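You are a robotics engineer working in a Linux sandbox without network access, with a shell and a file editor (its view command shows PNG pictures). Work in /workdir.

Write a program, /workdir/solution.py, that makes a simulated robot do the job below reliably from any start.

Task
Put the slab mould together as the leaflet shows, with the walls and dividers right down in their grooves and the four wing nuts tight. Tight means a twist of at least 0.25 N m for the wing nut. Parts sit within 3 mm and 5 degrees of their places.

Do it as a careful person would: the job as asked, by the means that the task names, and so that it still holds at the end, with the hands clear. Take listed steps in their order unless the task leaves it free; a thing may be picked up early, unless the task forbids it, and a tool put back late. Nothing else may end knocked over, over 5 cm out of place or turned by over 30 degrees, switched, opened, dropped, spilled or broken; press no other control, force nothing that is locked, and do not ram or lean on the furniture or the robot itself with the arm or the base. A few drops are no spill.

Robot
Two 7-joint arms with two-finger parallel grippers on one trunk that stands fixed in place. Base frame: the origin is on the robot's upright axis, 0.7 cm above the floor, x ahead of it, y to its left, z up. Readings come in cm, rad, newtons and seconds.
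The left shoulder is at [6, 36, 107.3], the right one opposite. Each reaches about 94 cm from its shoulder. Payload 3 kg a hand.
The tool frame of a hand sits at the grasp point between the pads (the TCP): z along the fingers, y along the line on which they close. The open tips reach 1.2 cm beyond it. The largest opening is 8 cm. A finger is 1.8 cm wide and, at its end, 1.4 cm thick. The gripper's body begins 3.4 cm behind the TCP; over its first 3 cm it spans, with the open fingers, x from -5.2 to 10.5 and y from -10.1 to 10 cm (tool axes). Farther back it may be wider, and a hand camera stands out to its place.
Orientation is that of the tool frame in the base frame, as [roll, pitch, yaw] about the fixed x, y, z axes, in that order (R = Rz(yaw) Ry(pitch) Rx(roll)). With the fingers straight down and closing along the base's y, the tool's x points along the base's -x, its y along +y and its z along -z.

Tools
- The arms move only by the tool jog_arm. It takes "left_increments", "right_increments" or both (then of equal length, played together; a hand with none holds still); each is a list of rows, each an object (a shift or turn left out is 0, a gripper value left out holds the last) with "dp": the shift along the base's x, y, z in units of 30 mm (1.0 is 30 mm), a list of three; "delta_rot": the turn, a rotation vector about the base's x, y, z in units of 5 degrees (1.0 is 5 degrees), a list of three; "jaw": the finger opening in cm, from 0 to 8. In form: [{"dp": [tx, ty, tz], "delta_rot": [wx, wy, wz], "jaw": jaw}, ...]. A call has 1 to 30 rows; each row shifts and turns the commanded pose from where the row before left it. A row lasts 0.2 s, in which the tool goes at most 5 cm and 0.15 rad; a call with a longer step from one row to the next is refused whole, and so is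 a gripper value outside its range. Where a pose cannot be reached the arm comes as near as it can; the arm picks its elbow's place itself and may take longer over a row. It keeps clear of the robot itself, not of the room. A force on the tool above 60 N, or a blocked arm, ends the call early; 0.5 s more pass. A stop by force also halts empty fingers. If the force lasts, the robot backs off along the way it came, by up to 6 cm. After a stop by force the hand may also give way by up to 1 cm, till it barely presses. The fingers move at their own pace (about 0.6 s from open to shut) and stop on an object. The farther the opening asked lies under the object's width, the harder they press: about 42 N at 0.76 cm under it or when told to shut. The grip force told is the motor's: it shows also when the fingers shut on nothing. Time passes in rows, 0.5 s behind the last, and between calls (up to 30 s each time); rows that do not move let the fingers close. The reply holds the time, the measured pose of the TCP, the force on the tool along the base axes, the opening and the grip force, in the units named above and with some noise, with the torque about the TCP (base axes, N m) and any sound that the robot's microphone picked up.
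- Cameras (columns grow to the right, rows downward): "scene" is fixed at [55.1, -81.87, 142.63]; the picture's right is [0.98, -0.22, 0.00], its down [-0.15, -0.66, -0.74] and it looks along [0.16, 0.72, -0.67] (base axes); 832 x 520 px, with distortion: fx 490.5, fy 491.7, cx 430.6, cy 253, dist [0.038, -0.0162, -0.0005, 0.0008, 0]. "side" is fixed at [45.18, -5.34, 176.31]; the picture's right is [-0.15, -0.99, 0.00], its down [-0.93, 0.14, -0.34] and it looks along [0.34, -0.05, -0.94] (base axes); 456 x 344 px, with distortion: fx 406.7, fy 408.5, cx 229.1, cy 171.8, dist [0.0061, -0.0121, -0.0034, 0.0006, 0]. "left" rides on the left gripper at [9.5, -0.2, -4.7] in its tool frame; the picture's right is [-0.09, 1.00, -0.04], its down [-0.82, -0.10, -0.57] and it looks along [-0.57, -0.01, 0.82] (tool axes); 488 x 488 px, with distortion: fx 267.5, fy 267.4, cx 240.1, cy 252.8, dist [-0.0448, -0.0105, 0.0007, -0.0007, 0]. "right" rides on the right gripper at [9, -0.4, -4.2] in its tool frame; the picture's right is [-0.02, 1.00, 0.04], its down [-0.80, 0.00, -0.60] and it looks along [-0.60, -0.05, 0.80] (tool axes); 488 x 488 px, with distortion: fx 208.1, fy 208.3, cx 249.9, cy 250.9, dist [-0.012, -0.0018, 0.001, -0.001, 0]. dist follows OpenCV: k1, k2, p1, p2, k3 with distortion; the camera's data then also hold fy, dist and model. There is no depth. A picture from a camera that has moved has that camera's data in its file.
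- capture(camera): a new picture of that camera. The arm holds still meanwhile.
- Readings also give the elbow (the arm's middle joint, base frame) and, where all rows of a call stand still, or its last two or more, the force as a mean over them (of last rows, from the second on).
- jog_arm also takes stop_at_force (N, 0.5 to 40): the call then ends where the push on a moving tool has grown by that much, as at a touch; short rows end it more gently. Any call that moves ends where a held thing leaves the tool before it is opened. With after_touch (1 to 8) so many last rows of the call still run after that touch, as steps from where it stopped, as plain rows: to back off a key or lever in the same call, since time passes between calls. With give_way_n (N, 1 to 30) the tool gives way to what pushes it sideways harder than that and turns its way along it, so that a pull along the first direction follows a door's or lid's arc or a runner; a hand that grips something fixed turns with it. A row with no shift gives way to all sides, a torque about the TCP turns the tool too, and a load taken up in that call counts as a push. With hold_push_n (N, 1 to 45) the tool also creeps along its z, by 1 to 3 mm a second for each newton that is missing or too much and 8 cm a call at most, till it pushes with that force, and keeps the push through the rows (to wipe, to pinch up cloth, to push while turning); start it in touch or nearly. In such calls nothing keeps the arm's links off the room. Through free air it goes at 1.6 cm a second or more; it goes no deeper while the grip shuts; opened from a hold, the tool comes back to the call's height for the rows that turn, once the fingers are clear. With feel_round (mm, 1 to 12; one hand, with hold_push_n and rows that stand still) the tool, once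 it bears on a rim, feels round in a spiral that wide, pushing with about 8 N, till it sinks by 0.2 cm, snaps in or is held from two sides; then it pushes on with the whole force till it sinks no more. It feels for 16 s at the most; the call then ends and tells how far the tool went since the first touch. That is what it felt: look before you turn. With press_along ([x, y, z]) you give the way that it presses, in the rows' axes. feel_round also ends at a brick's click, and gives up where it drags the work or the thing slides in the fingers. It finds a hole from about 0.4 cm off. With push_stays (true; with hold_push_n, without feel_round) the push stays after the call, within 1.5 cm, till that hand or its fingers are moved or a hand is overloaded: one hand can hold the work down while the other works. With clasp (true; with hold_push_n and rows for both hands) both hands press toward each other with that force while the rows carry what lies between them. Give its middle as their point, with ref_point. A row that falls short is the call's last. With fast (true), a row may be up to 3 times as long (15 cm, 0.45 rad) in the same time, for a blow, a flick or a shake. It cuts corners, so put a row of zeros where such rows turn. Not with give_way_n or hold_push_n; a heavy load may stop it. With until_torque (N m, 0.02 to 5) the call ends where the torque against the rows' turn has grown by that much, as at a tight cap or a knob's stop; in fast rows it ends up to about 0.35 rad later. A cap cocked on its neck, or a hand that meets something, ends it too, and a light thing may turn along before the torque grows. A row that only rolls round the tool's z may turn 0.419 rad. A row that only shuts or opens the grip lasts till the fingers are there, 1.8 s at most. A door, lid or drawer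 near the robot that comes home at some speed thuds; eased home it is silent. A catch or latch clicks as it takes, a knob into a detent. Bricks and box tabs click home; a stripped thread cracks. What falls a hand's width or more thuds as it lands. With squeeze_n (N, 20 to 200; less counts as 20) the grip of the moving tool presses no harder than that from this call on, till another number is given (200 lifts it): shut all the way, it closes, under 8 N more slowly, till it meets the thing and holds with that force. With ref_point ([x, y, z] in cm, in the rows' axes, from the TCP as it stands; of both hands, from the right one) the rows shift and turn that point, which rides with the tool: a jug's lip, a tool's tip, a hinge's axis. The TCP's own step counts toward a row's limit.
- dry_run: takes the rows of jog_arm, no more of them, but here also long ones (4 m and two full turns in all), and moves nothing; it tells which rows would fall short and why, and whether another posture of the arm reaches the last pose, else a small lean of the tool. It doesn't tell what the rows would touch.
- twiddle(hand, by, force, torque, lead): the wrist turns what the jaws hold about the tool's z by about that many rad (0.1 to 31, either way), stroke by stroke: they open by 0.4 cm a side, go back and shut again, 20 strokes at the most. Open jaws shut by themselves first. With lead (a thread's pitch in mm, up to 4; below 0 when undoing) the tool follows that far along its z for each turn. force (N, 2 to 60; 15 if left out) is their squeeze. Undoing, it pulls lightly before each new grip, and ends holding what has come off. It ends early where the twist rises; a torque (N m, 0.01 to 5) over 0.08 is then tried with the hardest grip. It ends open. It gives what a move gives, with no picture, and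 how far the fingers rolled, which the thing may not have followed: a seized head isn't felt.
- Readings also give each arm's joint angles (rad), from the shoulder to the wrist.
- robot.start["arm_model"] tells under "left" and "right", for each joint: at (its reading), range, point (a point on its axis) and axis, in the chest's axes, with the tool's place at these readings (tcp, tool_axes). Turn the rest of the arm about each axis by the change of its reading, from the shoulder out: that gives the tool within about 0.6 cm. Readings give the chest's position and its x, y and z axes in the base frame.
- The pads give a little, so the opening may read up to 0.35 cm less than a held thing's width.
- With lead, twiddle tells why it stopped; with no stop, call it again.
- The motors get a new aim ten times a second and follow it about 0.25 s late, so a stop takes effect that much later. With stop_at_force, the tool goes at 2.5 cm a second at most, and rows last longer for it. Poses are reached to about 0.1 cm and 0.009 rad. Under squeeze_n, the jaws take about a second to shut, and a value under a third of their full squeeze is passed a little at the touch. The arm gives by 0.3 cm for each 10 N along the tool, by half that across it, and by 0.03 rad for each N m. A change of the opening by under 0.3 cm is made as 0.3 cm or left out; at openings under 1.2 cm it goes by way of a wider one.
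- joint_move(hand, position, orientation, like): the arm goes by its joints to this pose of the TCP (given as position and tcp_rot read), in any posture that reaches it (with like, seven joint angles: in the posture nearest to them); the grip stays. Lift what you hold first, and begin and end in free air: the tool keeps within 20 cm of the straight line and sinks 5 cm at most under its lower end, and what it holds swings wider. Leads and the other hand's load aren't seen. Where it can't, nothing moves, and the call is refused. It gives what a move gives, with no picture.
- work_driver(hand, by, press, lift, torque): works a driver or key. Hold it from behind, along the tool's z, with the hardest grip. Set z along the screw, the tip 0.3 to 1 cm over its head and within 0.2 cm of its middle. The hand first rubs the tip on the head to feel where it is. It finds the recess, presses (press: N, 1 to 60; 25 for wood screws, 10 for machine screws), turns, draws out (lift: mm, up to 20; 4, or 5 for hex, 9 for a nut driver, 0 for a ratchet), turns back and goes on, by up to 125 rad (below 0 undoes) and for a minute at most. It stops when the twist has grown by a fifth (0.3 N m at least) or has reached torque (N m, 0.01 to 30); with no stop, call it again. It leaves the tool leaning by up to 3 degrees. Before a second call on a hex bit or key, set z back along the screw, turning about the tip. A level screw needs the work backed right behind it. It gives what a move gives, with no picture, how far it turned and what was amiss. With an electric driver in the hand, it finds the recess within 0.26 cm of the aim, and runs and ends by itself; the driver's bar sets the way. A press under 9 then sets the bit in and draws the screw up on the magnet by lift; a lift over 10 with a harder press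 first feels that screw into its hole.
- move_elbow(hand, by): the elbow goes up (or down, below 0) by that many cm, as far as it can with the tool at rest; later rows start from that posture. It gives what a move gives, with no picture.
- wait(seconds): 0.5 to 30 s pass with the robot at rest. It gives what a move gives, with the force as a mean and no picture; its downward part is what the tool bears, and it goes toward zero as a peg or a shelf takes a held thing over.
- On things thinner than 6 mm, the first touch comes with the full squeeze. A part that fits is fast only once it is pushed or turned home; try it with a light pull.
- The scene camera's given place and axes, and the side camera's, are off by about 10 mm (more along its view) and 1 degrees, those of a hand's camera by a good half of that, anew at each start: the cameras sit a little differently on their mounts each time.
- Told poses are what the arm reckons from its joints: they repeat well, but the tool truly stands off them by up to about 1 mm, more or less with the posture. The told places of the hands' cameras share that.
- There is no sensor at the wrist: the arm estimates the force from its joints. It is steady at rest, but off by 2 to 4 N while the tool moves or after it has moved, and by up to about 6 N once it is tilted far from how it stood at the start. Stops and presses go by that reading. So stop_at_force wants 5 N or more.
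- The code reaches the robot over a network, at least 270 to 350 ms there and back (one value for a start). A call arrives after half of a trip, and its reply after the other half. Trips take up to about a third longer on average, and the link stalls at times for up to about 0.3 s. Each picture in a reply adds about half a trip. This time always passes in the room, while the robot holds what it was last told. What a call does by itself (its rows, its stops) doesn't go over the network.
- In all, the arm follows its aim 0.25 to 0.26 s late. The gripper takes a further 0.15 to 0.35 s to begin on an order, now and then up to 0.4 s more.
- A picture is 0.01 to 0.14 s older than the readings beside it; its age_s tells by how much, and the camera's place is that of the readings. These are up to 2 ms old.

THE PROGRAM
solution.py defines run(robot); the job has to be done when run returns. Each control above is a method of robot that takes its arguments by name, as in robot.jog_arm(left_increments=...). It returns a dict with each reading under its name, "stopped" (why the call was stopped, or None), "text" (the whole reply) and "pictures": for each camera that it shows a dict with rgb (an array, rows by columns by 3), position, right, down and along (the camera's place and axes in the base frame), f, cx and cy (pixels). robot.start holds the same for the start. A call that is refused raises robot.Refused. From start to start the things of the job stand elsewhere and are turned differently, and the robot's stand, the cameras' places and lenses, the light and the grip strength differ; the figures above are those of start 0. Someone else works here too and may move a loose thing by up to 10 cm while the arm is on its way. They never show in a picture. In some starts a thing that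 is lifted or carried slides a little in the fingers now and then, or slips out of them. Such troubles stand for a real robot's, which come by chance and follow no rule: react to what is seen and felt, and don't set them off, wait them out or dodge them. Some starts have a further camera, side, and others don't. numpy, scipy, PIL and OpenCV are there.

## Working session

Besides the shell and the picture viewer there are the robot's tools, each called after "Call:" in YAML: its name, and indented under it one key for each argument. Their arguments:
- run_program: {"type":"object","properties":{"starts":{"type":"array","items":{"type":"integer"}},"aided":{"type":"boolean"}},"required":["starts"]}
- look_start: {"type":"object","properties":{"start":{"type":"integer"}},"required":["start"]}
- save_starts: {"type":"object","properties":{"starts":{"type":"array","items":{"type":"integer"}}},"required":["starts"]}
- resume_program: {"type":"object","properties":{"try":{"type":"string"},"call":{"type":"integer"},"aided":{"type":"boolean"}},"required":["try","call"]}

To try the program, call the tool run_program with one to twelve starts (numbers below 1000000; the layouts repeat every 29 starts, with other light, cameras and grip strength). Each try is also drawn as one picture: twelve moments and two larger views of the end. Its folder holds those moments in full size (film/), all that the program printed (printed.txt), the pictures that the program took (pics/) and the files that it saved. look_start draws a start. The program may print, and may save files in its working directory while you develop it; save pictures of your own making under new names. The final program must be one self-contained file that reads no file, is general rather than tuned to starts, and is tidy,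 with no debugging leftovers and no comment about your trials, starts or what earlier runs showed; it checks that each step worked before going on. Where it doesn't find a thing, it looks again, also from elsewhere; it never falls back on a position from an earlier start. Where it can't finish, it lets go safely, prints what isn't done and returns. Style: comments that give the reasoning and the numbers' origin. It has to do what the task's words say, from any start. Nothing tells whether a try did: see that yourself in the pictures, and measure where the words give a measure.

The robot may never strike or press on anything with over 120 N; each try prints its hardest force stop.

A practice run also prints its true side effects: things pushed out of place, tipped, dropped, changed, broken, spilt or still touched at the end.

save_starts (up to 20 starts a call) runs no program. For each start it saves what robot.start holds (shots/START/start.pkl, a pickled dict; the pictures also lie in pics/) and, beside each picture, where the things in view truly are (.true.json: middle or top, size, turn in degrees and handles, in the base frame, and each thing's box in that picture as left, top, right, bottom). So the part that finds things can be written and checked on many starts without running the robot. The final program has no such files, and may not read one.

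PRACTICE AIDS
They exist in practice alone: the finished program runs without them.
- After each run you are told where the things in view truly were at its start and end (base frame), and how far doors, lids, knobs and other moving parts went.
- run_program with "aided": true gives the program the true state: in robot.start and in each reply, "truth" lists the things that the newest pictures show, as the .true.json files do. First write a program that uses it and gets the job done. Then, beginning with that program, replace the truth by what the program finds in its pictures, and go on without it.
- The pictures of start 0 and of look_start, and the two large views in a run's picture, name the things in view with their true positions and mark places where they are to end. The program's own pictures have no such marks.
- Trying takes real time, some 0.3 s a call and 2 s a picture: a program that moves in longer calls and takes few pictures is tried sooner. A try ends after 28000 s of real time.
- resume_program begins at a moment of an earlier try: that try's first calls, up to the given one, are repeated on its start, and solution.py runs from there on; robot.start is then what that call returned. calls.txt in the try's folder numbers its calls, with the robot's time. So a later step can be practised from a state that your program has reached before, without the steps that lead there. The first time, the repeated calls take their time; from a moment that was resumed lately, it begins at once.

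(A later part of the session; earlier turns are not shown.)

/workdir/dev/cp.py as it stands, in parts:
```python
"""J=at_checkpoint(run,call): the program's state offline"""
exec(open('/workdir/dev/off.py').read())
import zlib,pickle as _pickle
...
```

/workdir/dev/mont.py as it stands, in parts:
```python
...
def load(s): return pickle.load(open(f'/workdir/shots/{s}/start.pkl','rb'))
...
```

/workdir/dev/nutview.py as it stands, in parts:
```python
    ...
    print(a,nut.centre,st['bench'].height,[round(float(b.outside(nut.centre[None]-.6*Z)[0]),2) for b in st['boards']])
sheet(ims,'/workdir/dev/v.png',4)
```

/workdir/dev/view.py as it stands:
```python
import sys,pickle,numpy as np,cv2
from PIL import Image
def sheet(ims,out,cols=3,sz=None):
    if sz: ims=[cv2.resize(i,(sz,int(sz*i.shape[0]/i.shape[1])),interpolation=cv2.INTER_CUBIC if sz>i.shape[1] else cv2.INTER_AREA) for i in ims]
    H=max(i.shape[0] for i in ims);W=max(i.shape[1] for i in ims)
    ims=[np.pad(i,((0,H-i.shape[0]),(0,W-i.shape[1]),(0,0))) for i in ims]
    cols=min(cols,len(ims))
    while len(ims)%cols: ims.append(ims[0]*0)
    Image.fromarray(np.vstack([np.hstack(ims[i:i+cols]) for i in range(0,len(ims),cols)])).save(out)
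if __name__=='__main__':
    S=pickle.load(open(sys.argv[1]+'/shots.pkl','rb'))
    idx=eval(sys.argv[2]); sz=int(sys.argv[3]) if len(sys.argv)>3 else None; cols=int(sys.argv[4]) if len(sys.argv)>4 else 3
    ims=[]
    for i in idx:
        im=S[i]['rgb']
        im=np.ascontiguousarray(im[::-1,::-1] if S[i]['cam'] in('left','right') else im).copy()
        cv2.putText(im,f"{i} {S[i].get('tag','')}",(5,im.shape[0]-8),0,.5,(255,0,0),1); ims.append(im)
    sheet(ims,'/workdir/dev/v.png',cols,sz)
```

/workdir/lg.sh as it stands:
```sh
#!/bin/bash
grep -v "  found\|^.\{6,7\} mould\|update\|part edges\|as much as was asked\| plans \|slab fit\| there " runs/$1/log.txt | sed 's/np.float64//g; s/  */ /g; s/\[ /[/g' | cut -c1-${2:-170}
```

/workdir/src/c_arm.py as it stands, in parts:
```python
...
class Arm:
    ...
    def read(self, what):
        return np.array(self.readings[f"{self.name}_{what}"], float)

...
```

Call:
run_program:
  starts: [116,117,118,119,120,121,122,124,127,130]
  aided: true

```text
start 116: the program ran to its end; ended at 430 s after 178 calls; force stops 0; side effects: none; picture: runs/025_start116/film.png
truly, at the start (base frame, cm): slab mould base middle [79.1, -11.7, 78.0], turned -94.0 degrees; long mould wall middle [77.3, 27.8, 76.9], turned 178.0 degrees; short mould wall middle [82.8, 17.3, 76.9], turned 178.0 degrees; long white divider middle [69.1, -29.7, 76.5], turned 174.0 degrees; short blue divider middle [68.3, -37.9, 76.5], turned 174.0 degrees; clamp bar middle [54.8, -27.5, 74.7], turned -95.0 degrees; long mould wall middle [77.1, 22.9, 76.9], turned 178.0 degrees; short mould wall middle [84.0, 12.2, 76.9], turned -2.0 degrees; long white divider middle [68.9, -32.5, 76.5], turned 174.0 degrees; short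 blue divider middle [67.9, -42.0, 76.5], turned 174.0 degrees; clamp bar middle [67.9, -49.0, 74.7], turned -180.0 degrees; wing nut middle [72.0, 19.4, 75.1], turned -122.0 degrees; wing nut middle [70.6, 11.0, 75.1], turned 134.0 degrees; wing nut middle [66.3, 19.0, 75.1], turned -110.0 degrees; wing nut middle [62.8, 9.3, 74.1], turned 157.0 degrees; divider board middle [68.2, -39.5, 74.4], turned -96.0 degrees
truly, at the end (base frame, cm): slab mould base middle [79.1, -11.7, 78.0], turned -94.0 degrees; long mould wall middle [77.3, 27.8, 76.9], turned 178.0 degrees; short mould wall middle [83.1, 17.2, 76.9], turned 178.0 degrees; long white divider middle [69.1, -29.7, 76.5], turned 174.0 degrees; short blue divider middle [68.3, -37.9, 76.5], turned 174.0 degrees; clamp bar middle [54.8, -27.5, 74.7], turned -95.0 degrees; long mould wall middle [77.1, 22.8, 76.9], turned 178.0 degrees; short mould wall middle [84.0, 12.2, 76.9], turned -2.0 degrees; long white divider middle [69.1, -32.6, 76.5], turned 174.0 degrees; short blue divider middle [68.0, -42.0, 76.5], turned 174.0 degrees; clamp bar middle [67.9, -49.0, 74.7], turned -180.0 degrees; wing nut middle [72.0, 19.4, 75.1], turned -122.0 degrees; wing nut middle [70.6, 11.0, 75.1], turned 134.0 degrees; wing nut middle [66.3, 19.0, 75.1], turned -110.0 degrees; wing nut middle [62.8, 9.3, 74.1], turned 157.0 degrees; divider board middle [68.2, -39.5, 74.4], turned -96.0 degrees

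start 117: the program ran to its end; ended at 434 s after 177 calls; force stops 0; side effects: none; picture: runs/025_start117/film.png
truly, at the start (base frame, cm): slab mould base middle [73.9, -12.9, 79.2], turned 0.0 degrees; long mould wall middle [76.7, 29.0, 78.1], turned 173.0 degrees; short mould wall middle [81.1, 18.5, 78.1], turned 173.0 degrees; long white divider middle [70.3, -29.8, 77.8], turned 179.0 degrees; short blue divider middle [68.6, -38.6, 77.8], turned -173.0 degrees; clamp bar middle [70.0, -45.4, 76.1], turned 179.0 degrees; long mould wall middle [76.2, 24.3, 78.1], turned 173.0 degrees; short mould wall middle [80.6, 13.8, 78.1], turned -7.0 degrees; long white divider middle [68.1, -33.9, 77.8], turned 164.0 degrees; short blue divider middle [70.1, -41.7, 77.8], turned 179.0 degrees; clamp bar middle [70.0, -49.6, 76.1], turned 179.0 degrees; wing nut middle [68.8, 19.1, 76.5], turned 9.0 degrees; wing nut middle [68.7, 13.6, 76.5], turned 156.0 degrees; wing nut middle [62.1, 19.1, 76.2], turned -25.0 degrees; wing nut middle [62.4, 14.9, 76.5], turned -179.0 degrees; wall board middle [75.8, 21.5, 75.8], turned -97.0 degrees
truly, at the end (base frame, cm): slab mould base middle [73.9, -12.9, 79.2], turned 0.0 degrees; long mould wall middle [76.1, 28.4, 77.4], turned 173.0 degrees; short mould wall middle [81.1, 18.5, 78.1], turned 173.0 degrees; long white divider middle [70.3, -29.8, 77.8], turned 179.0 degrees; short blue divider middle [68.6, -38.6, 77.8], turned -173.0 degrees; clamp bar middle [70.0, -45.4, 76.1], turned 179.0 degrees; long mould wall middle [76.2, 24.3, 78.1], turned 173.0 degrees; short mould wall middle [80.5, 13.9, 78.1], turned -7.0 degrees; long white divider middle [68.1, -33.9, 77.8], turned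 164.0 degrees; short blue divider middle [70.0, -41.6, 77.8], turned 179.0 degrees; clamp bar middle [70.0, -49.6, 76.1], turned 179.0 degrees; wing nut middle [68.8, 19.1, 76.5], turned 9.0 degrees; wing nut middle [68.7, 13.6, 76.5], turned 156.0 degrees; wing nut middle [62.3, 19.0, 76.2], turned -25.0 degrees; wing nut middle [62.4, 14.9, 76.5], turned -178.0 degrees; divider board middle [70.1, -39.2, 75.8], turned -91.0 degrees

start 118: the program ran to its end; ended at 438 s after 181 calls; force stops 0; side effects: none; picture: runs/025_start118/film.png
truly, at the start (base frame, cm): slab mould base middle [74.9, -2.9, 79.5], turned -89.0 degrees; long mould wall middle [77.3, 34.9, 78.4], turned -178.0 degrees; short mould wall middle [83.5, 24.9, 78.4], turned -178.0 degrees; long white divider middle [76.6, -24.8, 78.1], turned -176.0 degrees; short blue divider middle [79.0, -30.6, 78.1], turned -5.0 degrees; clamp bar middle [76.1, -40.2, 76.3], turned 172.0 degrees; long mould wall middle [77.5, 30.0, 78.4], turned -178.0 degrees; short mould wall middle [83.7, 20.1, 78.4], turned 2.0 degrees; long white divider middle [77.8, -28.3, 78.1], turned 1.0 degrees; short blue divider middle [76.7, -36.3, 78.1], turned 172.0 degrees; clamp bar middle [76.4, -44.3, 76.3], turned 175.0 degrees; wing nut middle [72.9, 23.1, 76.7], turned 116.0 degrees; wing nut middle [73.6, 14.8, 75.6], turned 106.0 degrees; wing nut middle [65.4, 23.9, 76.7], turned -172.0 degrees; wing nut middle [66.8, 17.9, 76.7], turned -144.0 degrees; divider board middle [77.0, -33.8, 76.0], turned -98.0 degrees
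truly, at the end (base frame, cm): slab mould base middle [74.9, -2.9, 79.5], turned -89.0 degrees; long mould wall middle [77.3, 34.9, 78.4], turned -178.0 degrees; short mould wall middle [83.6, 24.9, 78.4], turned -178.0 degrees; long white divider middle [76.7, -24.7, 78.1], turned -176.0 degrees; short blue divider middle [79.1, -30.6, 78.1], turned -4.0 degrees; clamp bar middle [76.1, -40.2, 76.3], turned 172.0 degrees; long mould wall middle [77.5, 30.0, 78.4], turned -178.0 degrees; short mould wall middle [83.7, 20.1, 78.4], turned 2.0 degrees; long white divider middle [77.8, -28.3, 78.1], turned 1.0 degrees; short blue divider middle [76.7, -36.3, 78.1], turned 172.0 degrees; clamp bar middle [76.4, -44.3, 76.3], turned 175.0 degrees; wing nut middle [72.9, 23.1, 76.7], turned 116.0 degrees; wing nut middle [73.6, 14.8, 75.6], turned 106.0 degrees; wing nut middle [65.4, 23.9, 76.7], turned -172.0 degrees; wing nut middle [66.8, 17.9, 76.7], turned -144.0 degrees; wall board middle [77.6, 27.1, 76.0], turned -88.0 degrees

start 119: the program ran to its end; ended at 423 s after 172 calls; force stops 0; side effects: none; picture: runs/025_start119/film.png
truly, at the start (base frame, cm): slab mould base middle [77.9, -3.8, 78.2], turned -175.0 degrees; long mould wall middle [75.5, 34.1, 77.0], turned -166.0 degrees; short mould wall middle [83.7, 25.5, 77.0], turned -166.0 degrees; long white divider middle [72.3, -25.3, 76.7], turned -165.0 degrees; short blue divider middle [74.4, -33.3, 76.7], turned -166.0 degrees; clamp bar middle [75.5, -41.5, 74.9], turned -169.0 degrees; long mould wall middle [76.7, 29.3, 77.0], turned -166.0 degrees; short mould wall middle [84.9, 20.8, 77.0], turned 14.0 degrees; long white divider middle [74.8, -28.4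, 76.7], turned -170.0 degrees; short blue divider middle [75.4, -37.2, 76.7], turned -165.0 degrees; clamp bar middle [85.9, -43.3, 74.9], turned -167.0 degrees; wing nut middle [71.3, 21.4, 75.3], turned 105.0 degrees; wing nut middle [73.5, 15.6, 75.0], turned 132.0 degrees; wing nut middle [67.3, 23.4, 75.3], turned -107.0 degrees; wing nut middle [64.7, 14.5, 75.0], turned 41.0 degrees; wall board middle [77.4, 26.5, 74.6], turned -76.0 degrees
truly, at the end (base frame, cm): slab mould base middle [77.9, -3.8, 78.2], turned -175.0 degrees; long mould wall middle [75.5, 34.1, 77.0], turned -166.0 degrees; short mould wall middle [83.7, 25.9, 77.1], turned -166.0 degrees; long white divider middle [72.3, -25.3, 76.7], turned -165.0 degrees; short blue divider middle [74.7, -33.4, 76.7], turned -165.0 degrees; clamp bar middle [75.5, -41.5, 74.9], turned -169.0 degrees; long mould wall middle [76.8, 29.3, 77.0], turned -166.0 degrees; short mould wall middle [84.9, 20.8, 77.0], turned 14.0 degrees; long white divider middle [74.9, -28.4, 76.7], turned -170.0 degrees; short blue divider middle [75.4, -37.2, 76.7], turned -165.0 degrees; clamp bar middle [85.9, -43.3, 74.9], turned -167.0 degrees; wing nut middle [71.3, 21.4, 75.3], turned 105.0 degrees; wing nut middle [73.4, 15.7, 75.0], turned 132.0 degrees; wing nut middle [67.3, 23.4, 75.3], turned -107.0 degrees; wing nut middle [64.6, 14.5, 75.0], turned 41.0 degrees; divider board middle [74.8, -34.8, 74.6], turned -75.0 degrees

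start 120: the program ran to its end; ended at 468 s after 180 calls; force stops 0; side effects: none; picture: runs/025_start120/film.png
truly, at the start (base frame, cm): slab mould base middle [80.3, 2.0, 79.4], turned 174.0 degrees; long mould wall middle [82.5, 40.3, 78.3], turned 170.0 degrees; short mould wall middle [86.4, 29.5, 78.3], turned 170.0 degrees; long white divider middle [73.1, -18.4, 78.0], turned 180.0 degrees; short blue divider middle [72.5, -27.6, 78.0], turned 179.0 degrees; clamp bar middle [73.4, -33.9, 76.3], turned -180.0 degrees; long mould wall middle [81.7, 35.6, 78.3], turned 170.0 degrees; short mould wall middle [85.6, 24.8, 78.3], turned -10.0 degrees; long white divider middle [71.0, -22.8, 78.0], turned -166.0 degrees; short blue divider middle [74.2, -29.2, 78.0], turned 179.0 degrees; clamp bar middle [73.0, -38.4, 76.3], turned 180.0 degrees; wing nut middle [73.7, 30.8, 76.6], turned 38.0 degrees; wing nut middle [71.2, 27.0, 76.3], turned -44.0 degrees; wing nut middle [65.0, 33.3, 75.6], turned 162.0 degrees; wing nut middle [66.4, 22.6, 75.6], turned -106.0 degrees; divider board middle [73.1, -27.9, 75.9], turned -90.0 degrees
truly, at the end (base frame, cm): slab mould base middle [80.3, 2.0, 79.4], turned 174.0 degrees; long mould wall middle [82.4, 40.3, 78.3], turned 170.0 degrees; short mould wall middle [86.4, 29.4, 78.3], turned 170.0 degrees; long white divider middle [72.0, -11.9, 75.1], turned 179.0 degrees; short blue divider middle [72.5, -29.3, 77.0], turned 180.0 degrees; clamp bar middle [73.4, -33.9, 76.3], turned -180.0 degrees; long mould wall middle [81.6, 35.5, 78.3], turned 170.0 degrees; short mould wall middle [84.2, 20.9, 75.9], turned -10.0 degrees; long white divider middle [70.7, -21.5, 77.2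], turned -166.0 degrees; short blue divider middle [73.2, -24.8, 77.3], turned -175.0 degrees; clamp bar middle [73.0, -38.4, 76.3], turned 180.0 degrees; wing nut middle [73.7, 30.8, 76.6], turned 38.0 degrees; wing nut middle [71.1, 27.1, 76.3], turned -44.0 degrees; wing nut middle [65.0, 33.3, 75.6], turned 162.0 degrees; wing nut middle [66.4, 22.6, 75.6], turned -106.0 degrees; divider board middle [73.1, -27.9, 75.9], turned -90.0 degrees

start 121: the program ran to its end; ended at 437 s after 182 calls; force stops 0; side effects: none; picture: runs/025_start121/film.png
truly, at the start (base frame, cm): slab mould base middle [75.2, -1.2, 77.6], turned -78.0 degrees; long mould wall middle [70.7, 37.2, 76.5], turned 177.0 degrees; short mould wall middle [75.8, 27.3, 76.5], turned 177.0 degrees; long white divider middle [74.4, -22.4, 76.2], turned -161.0 degrees; short blue divider middle [76.9, -29.8, 76.2], turned -161.0 degrees; clamp bar middle [77.8, -37.1, 74.5], turned -162.0 degrees; long mould wall middle [70.5, 32.6, 76.5], turned 177.0 degrees; short mould wall middle [75.5, 22.7, 76.5], turned -3.0 degrees; long white divider middle [74.8, -28.1, 76.2], turned -160.0 degrees; short blue divider middle [77.7, -32.4, 76.2], turned -162.0 degrees; clamp bar middle [79.3, -40.9, 74.5], turned -165.0 degrees; wing nut middle [64.0, 25.2, 74.9], turned -62.0 degrees; wing nut middle [65.6, 17.6, 73.9], turned -145.0 degrees; wing nut middle [52.6, 24.3, 73.9], turned -55.0 degrees; wing nut middle [56.1, 16.5, 73.9], turned -156.0 degrees; wall board middle [70.3, 29.9, 74.2], turned -93.0 degrees
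truly, at the end (base frame, cm): slab mould base middle [75.2, -1.2, 77.6], turned -78.0 degrees; long mould wall middle [70.7, 37.2, 76.5], turned 177.0 degrees; short mould wall middle [75.7, 27.3, 76.5], turned 177.0 degrees; long white divider middle [74.4, -22.4, 76.2], turned -161.0 degrees; short blue divider middle [76.9, -29.8, 76.2], turned -161.0 degrees; clamp bar middle [77.8, -37.1, 74.5], turned -162.0 degrees; long mould wall middle [70.5, 32.6, 76.5], turned 177.0 degrees; short mould wall middle [75.5, 22.7, 76.5], turned -3.0 degrees; long white divider middle [74.7, -28.0, 76.2], turned -160.0 degrees; short blue divider middle [77.6, -32.5, 76.2], turned -162.0 degrees; clamp bar middle [79.3, -40.9, 74.5], turned -165.0 degrees; wing nut middle [64.0, 25.2, 74.9], turned -62.0 degrees; wing nut middle [65.6, 17.6, 73.9], turned -145.0 degrees; wing nut middle [52.6, 24.3, 73.9], turned -55.0 degrees; wing nut middle [56.1, 16.5, 73.9], turned -156.0 degrees; wall board middle [70.3, 29.9, 74.2], turned -93.0 degrees

start 122: the program ran to its end; ended at 448 s after 179 calls; force stops 0; side effects: none; picture: runs/025_start122/film.png
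truly, at the start (base frame, cm): slab mould base middle [77.1, -1.5, 77.9], turned -75.0 degrees; long mould wall middle [71.1, 34.4, 76.8], turned -168.0 degrees; short mould wall middle [78.9, 25.8, 76.8], turned -168.0 degrees; long white divider middle [76.2, -22.6, 76.4], turned -162.0 degrees; short blue divider middle [77.8, -29.2, 76.4], turned 16.0 degrees; clamp bar middle [81.1, -37.8, 74.7], turned -162.0 degrees; long mould wall middle [72.1, 29.7, 76.8], turned -168.0 degrees; short mould wall middle [79.9, 21.1, 76.8], turned 12.0 degrees; long white divider middle [77.4, -26.5, 76.4], turned -162.0 degrees; short blue divider middle [80.9, -35.2, 76.4], turned -162.0 degrees; clamp bar middle [85.7, -41.7, 74.7], turned -171.0 degrees; wing nut middle [66.8, 20.9, 75.1], turned -6.0 degrees; wing nut middle [67.9, 15.6, 74.8], turned 85.0 degrees; wing nut middle [57.3, 24.7, 74.2], turned 127.0 degrees; wing nut middle [61.9, 20.7, 74.8], turned 107.0 degrees; wall board middle [72.7, 26.9, 74.4], turned -78.0 degrees
truly, at the end (base frame, cm): slab mould base middle [77.1, -1.5, 77.9], turned -75.0 degrees; long mould wall middle [71.1, 34.4, 76.8], turned -168.0 degrees; short mould wall middle [78.9, 25.8, 76.8], turned -168.0 degrees; long white divider middle [74.5, -19.3, 75.0], turned -164.0 degrees; short blue divider middle [77.4, -27.8, 76.0], turned 18.0 degrees; clamp bar middle [81.1, -37.7, 74.7], turned -162.0 degrees; long mould wall middle [72.2, 29.7, 76.8], turned -168.0 degrees; short mould wall middle [80.2, 21.2, 76.8], turned 12.0 degrees; long white divider middle [77.3, -26.0, 76.4], turned -162.0 degrees; short blue divider middle [79.5, -32.1, 76.4], turned -163.0 degrees; clamp bar middle [85.6, -41.6, 74.7], turned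 -171.0 degrees; wing nut middle [66.8, 20.9, 75.1], turned -6.0 degrees; wing nut middle [67.9, 15.8, 74.8], turned 85.0 degrees; wing nut middle [57.3, 24.7, 74.2], turned 127.0 degrees; wing nut middle [61.8, 20.8, 74.8], turned 107.0 degrees; wall board middle [72.7, 26.9, 74.4], turned -78.0 degrees

start 124: the program ran to its end; ended at 403 s after 160 calls; force stops 0; side effects: none; picture: runs/025_start124/film.png
truly, at the start (base frame, cm): slab mould base middle [74.1, 7.3, 78.3], turned 98.0 degrees; long mould wall middle [73.1, 46.9, 77.2], turned -173.0 degrees; short mould wall middle [79.9, 37.7, 77.2], turned -173.0 degrees; long white divider middle [74.3, -13.5, 76.9], turned -172.0 degrees; short blue divider middle [74.3, -22.7, 76.9], turned -2.0 degrees; clamp bar middle [76.1, -28.8, 75.2], turned 177.0 degrees; long mould wall middle [73.6, 42.2, 77.2], turned -173.0 degrees; short mould wall middle [80.5, 33.0, 77.2], turned 7.0 degrees; long white divider middle [75.1, -17.6, 76.9], turned 177.0 degrees; short blue divider middle [74.7, -25.6, 76.9], turned 177.0 degrees; clamp bar middle [75.0, -33.2, 75.2], turned 175.0 degrees; wing nut middle [68.8, 37.7, 75.6], turned -47.0 degrees; wing nut middle [67.9, 31.5, 75.6], turned -3.0 degrees; wing nut middle [57.1, 37.6, 74.4], turned -161.0 degrees; wing nut middle [58.8, 30.2, 74.5], turned 158.0 degrees; divider board middle [74.8, -23.1, 74.9], turned -93.0 degrees
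truly, at the end (base frame, cm): slab mould base middle [74.1, 7.3, 78.3], turned 98.0 degrees; long mould wall middle [71.8, 46.2, 76.5], turned -173.0 degrees; short mould wall middle [79.9, 37.7, 77.2], turned -173.0 degrees; long white divider middle [74.3, -13.5, 76.9], turned -172.0 degrees; short blue divider middle [74.3, -22.7, 76.9], turned -2.0 degrees; clamp bar middle [76.1, -28.8, 75.2], turned 177.0 degrees; long mould wall middle [73.6, 42.2, 77.2], turned -173.0 degrees; short mould wall middle [77.9, 25.2, 74.4], turned 4.0 degrees; long white divider middle [75.1, -17.8, 76.9], turned 177.0 degrees; short blue divider middle [74.7, -25.6, 76.9], turned 177.0 degrees; clamp bar middle [75.0, -33.2, 75.2], turned 175.0 degrees; wing nut middle [68.8, 37.7, 75.6], turned -47.0 degrees; wing nut middle [67.9, 31.5, 75.6], turned -3.0 degrees; wing nut middle [57.1, 37.6, 74.4], turned -161.0 degrees; wing nut middle [58.8, 30.2, 74.5], turned 158.0 degrees; divider board middle [74.8, -23.1, 74.9], turned -93.0 degrees

start 127: the program ran to its end; ended at 435 s after 174 calls; force stops 0; side effects: none; picture: runs/025_start127/film.png
truly, at the start (base frame, cm): slab mould base middle [81.6, 3.6, 79.5], turned -86.0 degrees; long mould wall middle [75.4, 39.4, 78.4], turned -172.0 degrees; short mould wall middle [82.4, 30.4, 78.4], turned -172.0 degrees; long white divider middle [81.8, -19.0, 78.0], turned 169.0 degrees; short blue divider middle [82.6, -26.7, 78.0], turned 161.0 degrees; clamp bar middle [78.1, -36.8, 76.3], turned 167.0 degrees; long mould wall middle [76.1, 34.8, 78.4], turned -172.0 degrees; short mould wall middle [83.1, 25.8, 78.4], turned 8.0 degrees; long white divider middle [79.6, -23.3, 78.0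], turned 161.0 degrees; short blue divider middle [79.6, -32.6, 78.0], turned 168.0 degrees; clamp bar middle [77.9, -40.4, 76.3], turned 168.0 degrees; wing nut middle [69.4, 30.8, 76.7], turned -27.0 degrees; wing nut middle [72.0, 25.6, 76.7], turned -96.0 degrees; wing nut middle [63.1, 25.7, 76.4], turned 161.0 degrees; wing nut middle [61.7, 21.5, 75.7], turned 171.0 degrees; wall board middle [76.5, 32.0, 76.0], turned -82.0 degrees
truly, at the end (base frame, cm): slab mould base middle [81.6, 3.6, 79.5], turned -86.0 degrees; long mould wall middle [75.0, 39.4, 78.4], turned -172.0 degrees; short mould wall middle [81.8, 27.1, 78.4], turned -170.0 degrees; long white divider middle [81.9, -18.9, 78.0], turned 169.0 degrees; short blue divider middle [81.2, -24.3, 78.7], turned 161.0 degrees; clamp bar middle [78.1, -36.8, 76.3], turned 167.0 degrees; long mould wall middle [76.1, 34.8, 78.4], turned -172.0 degrees; short mould wall middle [83.1, 25.5, 78.4], turned 8.0 degrees; long white divider middle [79.6, -23.3, 78.0], turned 161.0 degrees; short blue divider middle [79.6, -32.6, 78.0], turned 168.0 degrees; clamp bar middle [77.9, -40.4, 76.3], turned 168.0 degrees; wing nut middle [69.4, 30.8, 76.7], turned -27.0 degrees; wing nut middle [72.0, 25.6, 76.7], turned -96.0 degrees; wing nut middle [62.9, 25.8, 76.4], turned 161.0 degrees; wing nut middle [61.7, 21.5, 75.7], turned 171.0 degrees; wall board middle [76.5, 32.0, 76.0], turned -82.0 degrees

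start 130: the program ran to its end; ended at 399 s after 162 calls; force stops 0; side effects: none; picture: runs/025_start130/film.png
truly, at the start (base frame, cm): slab mould base middle [75.7, 5.1, 78.7], turned -79.0 degrees; long mould wall middle [74.4, 42.0, 77.6], turned -175.0 degrees; short mould wall middle [81.0, 32.3, 77.6], turned -175.0 degrees; long white divider middle [77.9, -17.3, 77.2], turned 177.0 degrees; short blue divider middle [76.1, -27.2, 77.2], turned -179.0 degrees; clamp bar middle [78.5, -33.2, 75.5], turned -4.0 degrees; long mould wall middle [74.8, 37.1, 77.6], turned -175.0 degrees; short mould wall middle [82.8, 27.6, 77.6], turned 5.0 degrees; long white divider middle [77.7, -21.4, 77.2], turned 177.0 degrees; short blue divider middle [77.4, -29.5, 77.2], turned 177.0 degrees; clamp bar middle [75.4, -38.0, 75.5], turned 180.0 degrees; wing nut middle [68.6, 32.2, 75.9], turned -44.0 degrees; wing nut middle [69.5, 23.1, 74.8], turned 155.0 degrees; wing nut middle [59.2, 32.4, 75.0], turned 106.0 degrees; wing nut middle [66.2, 25.8, 75.6], turned 90.0 degrees; divider board middle [77.5, -27.0, 75.1], turned -93.0 degrees
truly, at the end (base frame, cm): slab mould base middle [75.7, 5.1, 78.7], turned -79.0 degrees; long mould wall middle [74.3, 42.0, 77.6], turned -175.0 degrees; short mould wall middle [81.0, 32.3, 77.6], turned -175.0 degrees; long white divider middle [77.9, -17.3, 77.2], turned 177.0 degrees; short blue divider middle [76.1, -27.2, 77.2], turned -179.0 degrees; clamp bar middle [78.5, -33.2, 75.5], turned -4.0 degrees; long mould wall middle [74.8, 37.1, 77.6], turned -175.0 degrees; short mould wall middle [82.8, 27.6, 77.6], turned 5.0 degrees; long white divider middle [77.7, -21.5, 77.2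], turned 177.0 degrees; short blue divider middle [77.4, -29.5, 77.2], turned 177.0 degrees; clamp bar middle [75.4, -38.0, 75.5], turned 180.0 degrees; wing nut middle [68.6, 32.2, 75.9], turned -44.0 degrees; wing nut middle [69.5, 23.1, 74.8], turned 155.0 degrees; wing nut middle [59.2, 32.4, 75.0], turned 106.0 degrees; wing nut middle [66.2, 26.0, 75.6], turned 90.0 degrees; divider board middle [77.5, -27.0, 75.1], turned -93.0 degrees
```

```bash
cd /workdir; for s in 117 120 122 124 127 130; do grep "DROP\|TRUE\|TROUBLE" runs/025_start$s/log.txt | sed 's/  */ /g' | grep -B1 "TRUE \[(\|TROUBLE" | cut -c1-200 | sed "s/^/$s/"; done; cat > dev/t1.py <<'EOF'
exec(open('/workdir/dev/off.py').read())
ims=[]
for s,k in ((117,0),(120,1),(120,2),(120,3),(122,1),(122,3),(124,0),(124,2),(127,3)):
    S,N=pickle.load(open(f'/workdir/runs/025_start{s}/shots.pkl','rb')); d=N['drops'][k]
    im=np.ascontiguousarray(cv2.imdecode(S[d['first'][1]]['png'],1)[::-1,::-1]); cv2.putText(im,f"{s} {d['kind']}",(5,480),0,.5,(255,0,0),1); ims.append(im[100:])
sheet(ims,'/workdir/dev/v.png',3)
EOF
python3 dev/t1.py
```

```text
117 190.3 DROP long wall 6 [75.1 24.6 89.5] y-7 tilt0 [-1.6 -4.4 9.96]
117 206.8 TRUE [([76.1, 28.4, 77.4], 173.0, 90, [76.8, 77.9])] 74.79
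117 259.4 DROP white divider 4 [ 70.3 -29.8 88.9] y-1 tilt0 [ 0.03 0.05 10.01]
117 276.0 TRUE [([70.3, -29.8, 77.8], 179.0, 0, [75.5, 80.1])] 74.79
117 328.2 DROP short wall 2 [79.1 14. 87.5] y-7 tilt0 [-0.11 -0.01 7.95]
117 345.2 TRUE [([80.5, 13.9, 78.1], -7.0, 0, [75.5, 80.8])] 74.79
117 397.4 DROP blue divider 4 [ 70. -41.7 88.8] y-1 tilt0 [-0.02 -0.03 9.98]
117 414.5 TRUE [([70.0, -41.6, 77.8], 179.0, 0, [75.5, 80.1])] 74.79
120 205.3 DROP long wall 3 [81.7 35.5 89.7] y-10 tilt0 [ 0.04 0.02 10. ]
120 221.9 TRUE [([81.6, 35.5, 78.3], 170.0, 0, [75.6, 81.0])] 74.94
120 273.5 DROP white divider 6 [ 71.9 -13.8 89. ] y-0 tilt0 [-1.11 4.52 9.96]
120 290.2 TRUE [([72.0, -11.9, 75.1], 179.0, 90, [74.9, 75.3])] 74.94
120 343.9 DROP short wall 6 [82.7 20.9 89.7] y-10 tilt10 [-2.92 -3.75 10.04]
120 360.8 TRUE [([84.2, 20.9, 75.9], -10.0, 102, [74.8, 77.1])] 74.94
120 427.7 DROP blue divider 6 [ 78.9 -24.8 90. ] y-1 tilt0 [-1.83 4.45 9.99]
120 444.7 TRUE [([72.5, -29.3, 77.0], 180.0, 58, [75.6, 78.4]), ([73.2, -24.8, 77.3], -175.0, 86, [76.9, 77.7])] 74.94
122 195.0 DROP long wall 3 [72.1 29.6 88.2] y12 tilt0 [ 0.02 -0.06 10.02]
122 212.1 TRUE [([72.2, 29.7, 76.8], -168.0, 0, [74.1, 79.5])] 73.50
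122 264.3 DROP white divider 6 [ 74.8 -18. 87.7] y18 tilt0 [-2.45 4.13 10.05]
122 281.5 TRUE [([74.5, -19.3, 75.0], -164.0, 72, [74.1, 75.9])] 73.50
122 338.0 DROP short wall 2 [78.6 20.8 86.2] y12 tilt10 [0.08 0.03 8.02]
122 355.4 TRUE [([80.2, 21.2, 76.8], 12.0, 0, [74.1, 79.5])] 73.50
122 408.6 DROP blue divider 6 [ 78.9 -30.8 87.7] y17 tilt0 [-1.91 4.13 9.97]
122 425.7 TRUE [([77.4, -27.8, 76.0], 18.0, 42, [74.1, 77.8]), ([79.5, -32.1, 76.4], -163.0, 0, [74.1, 78.8])] 73.50
124 191.8 DROP long wall 6 [71.7 42.5 88.6] y7 tilt0 [-1.3 -4.36 9.96]
124 208.3 TRUE [([71.8, 46.2, 76.5], -173.0, 90, [75.9, 77.1])] 73.90
124 262.4 DROP white divider 5 [ 73.9 -15.4 88.1] y-3 tilt0 [-1.1 2.14 9.98]
124 278.9 TRUE [([75.1, -17.8, 76.9], 177.0, 6, [74.6, 79.3])] 73.90
124 334.5 DROP short wall 6 [77.8 29.2 88.6] y7 tilt0 [-2.63 -3.7 10. ]
124 351.4 TRUE [([77.9, 25.2, 74.4], 4.0, 90, [73.8, 75.0])] 73.90
124 400.0 TROUBLE the blue divider has moved
127 190.5 DROP long wall 3 [75.4 39.6 89.6] y8 tilt0 [-0.02 0.06 9.92]
127 206.7 TRUE [([75.0, 39.4, 78.4], -172.0, 0, [75.7, 81.0])] 75.02
127 256.6 DROP white divider 2 [ 81.8 -18.9 87.1] y-11 tilt0 [0.03 0.04 8.01]
127 273.3 TRUE [([81.9, -18.9, 78.0], 169.0, 0, [75.7, 80.4])] 75.02
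127 324.2 DROP short wall 6 [80.5 26.4 89.8] y8 tilt0 [-1.96 -4.12 10.05]
127 340.9 TRUE [([81.8, 27.1, 78.4], -170.0, 21, [75.7, 81.0])] 75.02
127 395.7 DROP blue divider 6 [ 79.6 -22. 90. ] y-19 tilt0 [-1.69 4.21 10.01]
127 412.4 TRUE [([81.2, -24.3, 78.7], 161.0, 5, [75.7, 81.7])] 75.02
130 197.4 DROP long wall 3 [74.4 42. 89. ] y5 tilt0 [-0.02 0.03 10.01]
130 214.0 TRUE [([74.3, 42.0, 77.6], -175.0, 0, [74.8, 80.3])] 74.23
130 264.6 DROP white divider 2 [ 77.7 -21.6 86.7] y-3 tilt0 [-0.08 -0.02 8.05]
130 281.4 TRUE [([77.7, -21.5, 77.2], 177.0, 0, [74.8, 79.6])] 74.23
130 335.5 DROP short wall 5 [81.1 32.3 91. ] y5 tilt0 [ 0.03 0.03 12. ]
130 352.1 TRUE [([81.0, 32.3, 77.6], -175.0, 0, [74.8, 80.3])] 74.23
130 396.5 TROUBLE the blue divider has moved
```

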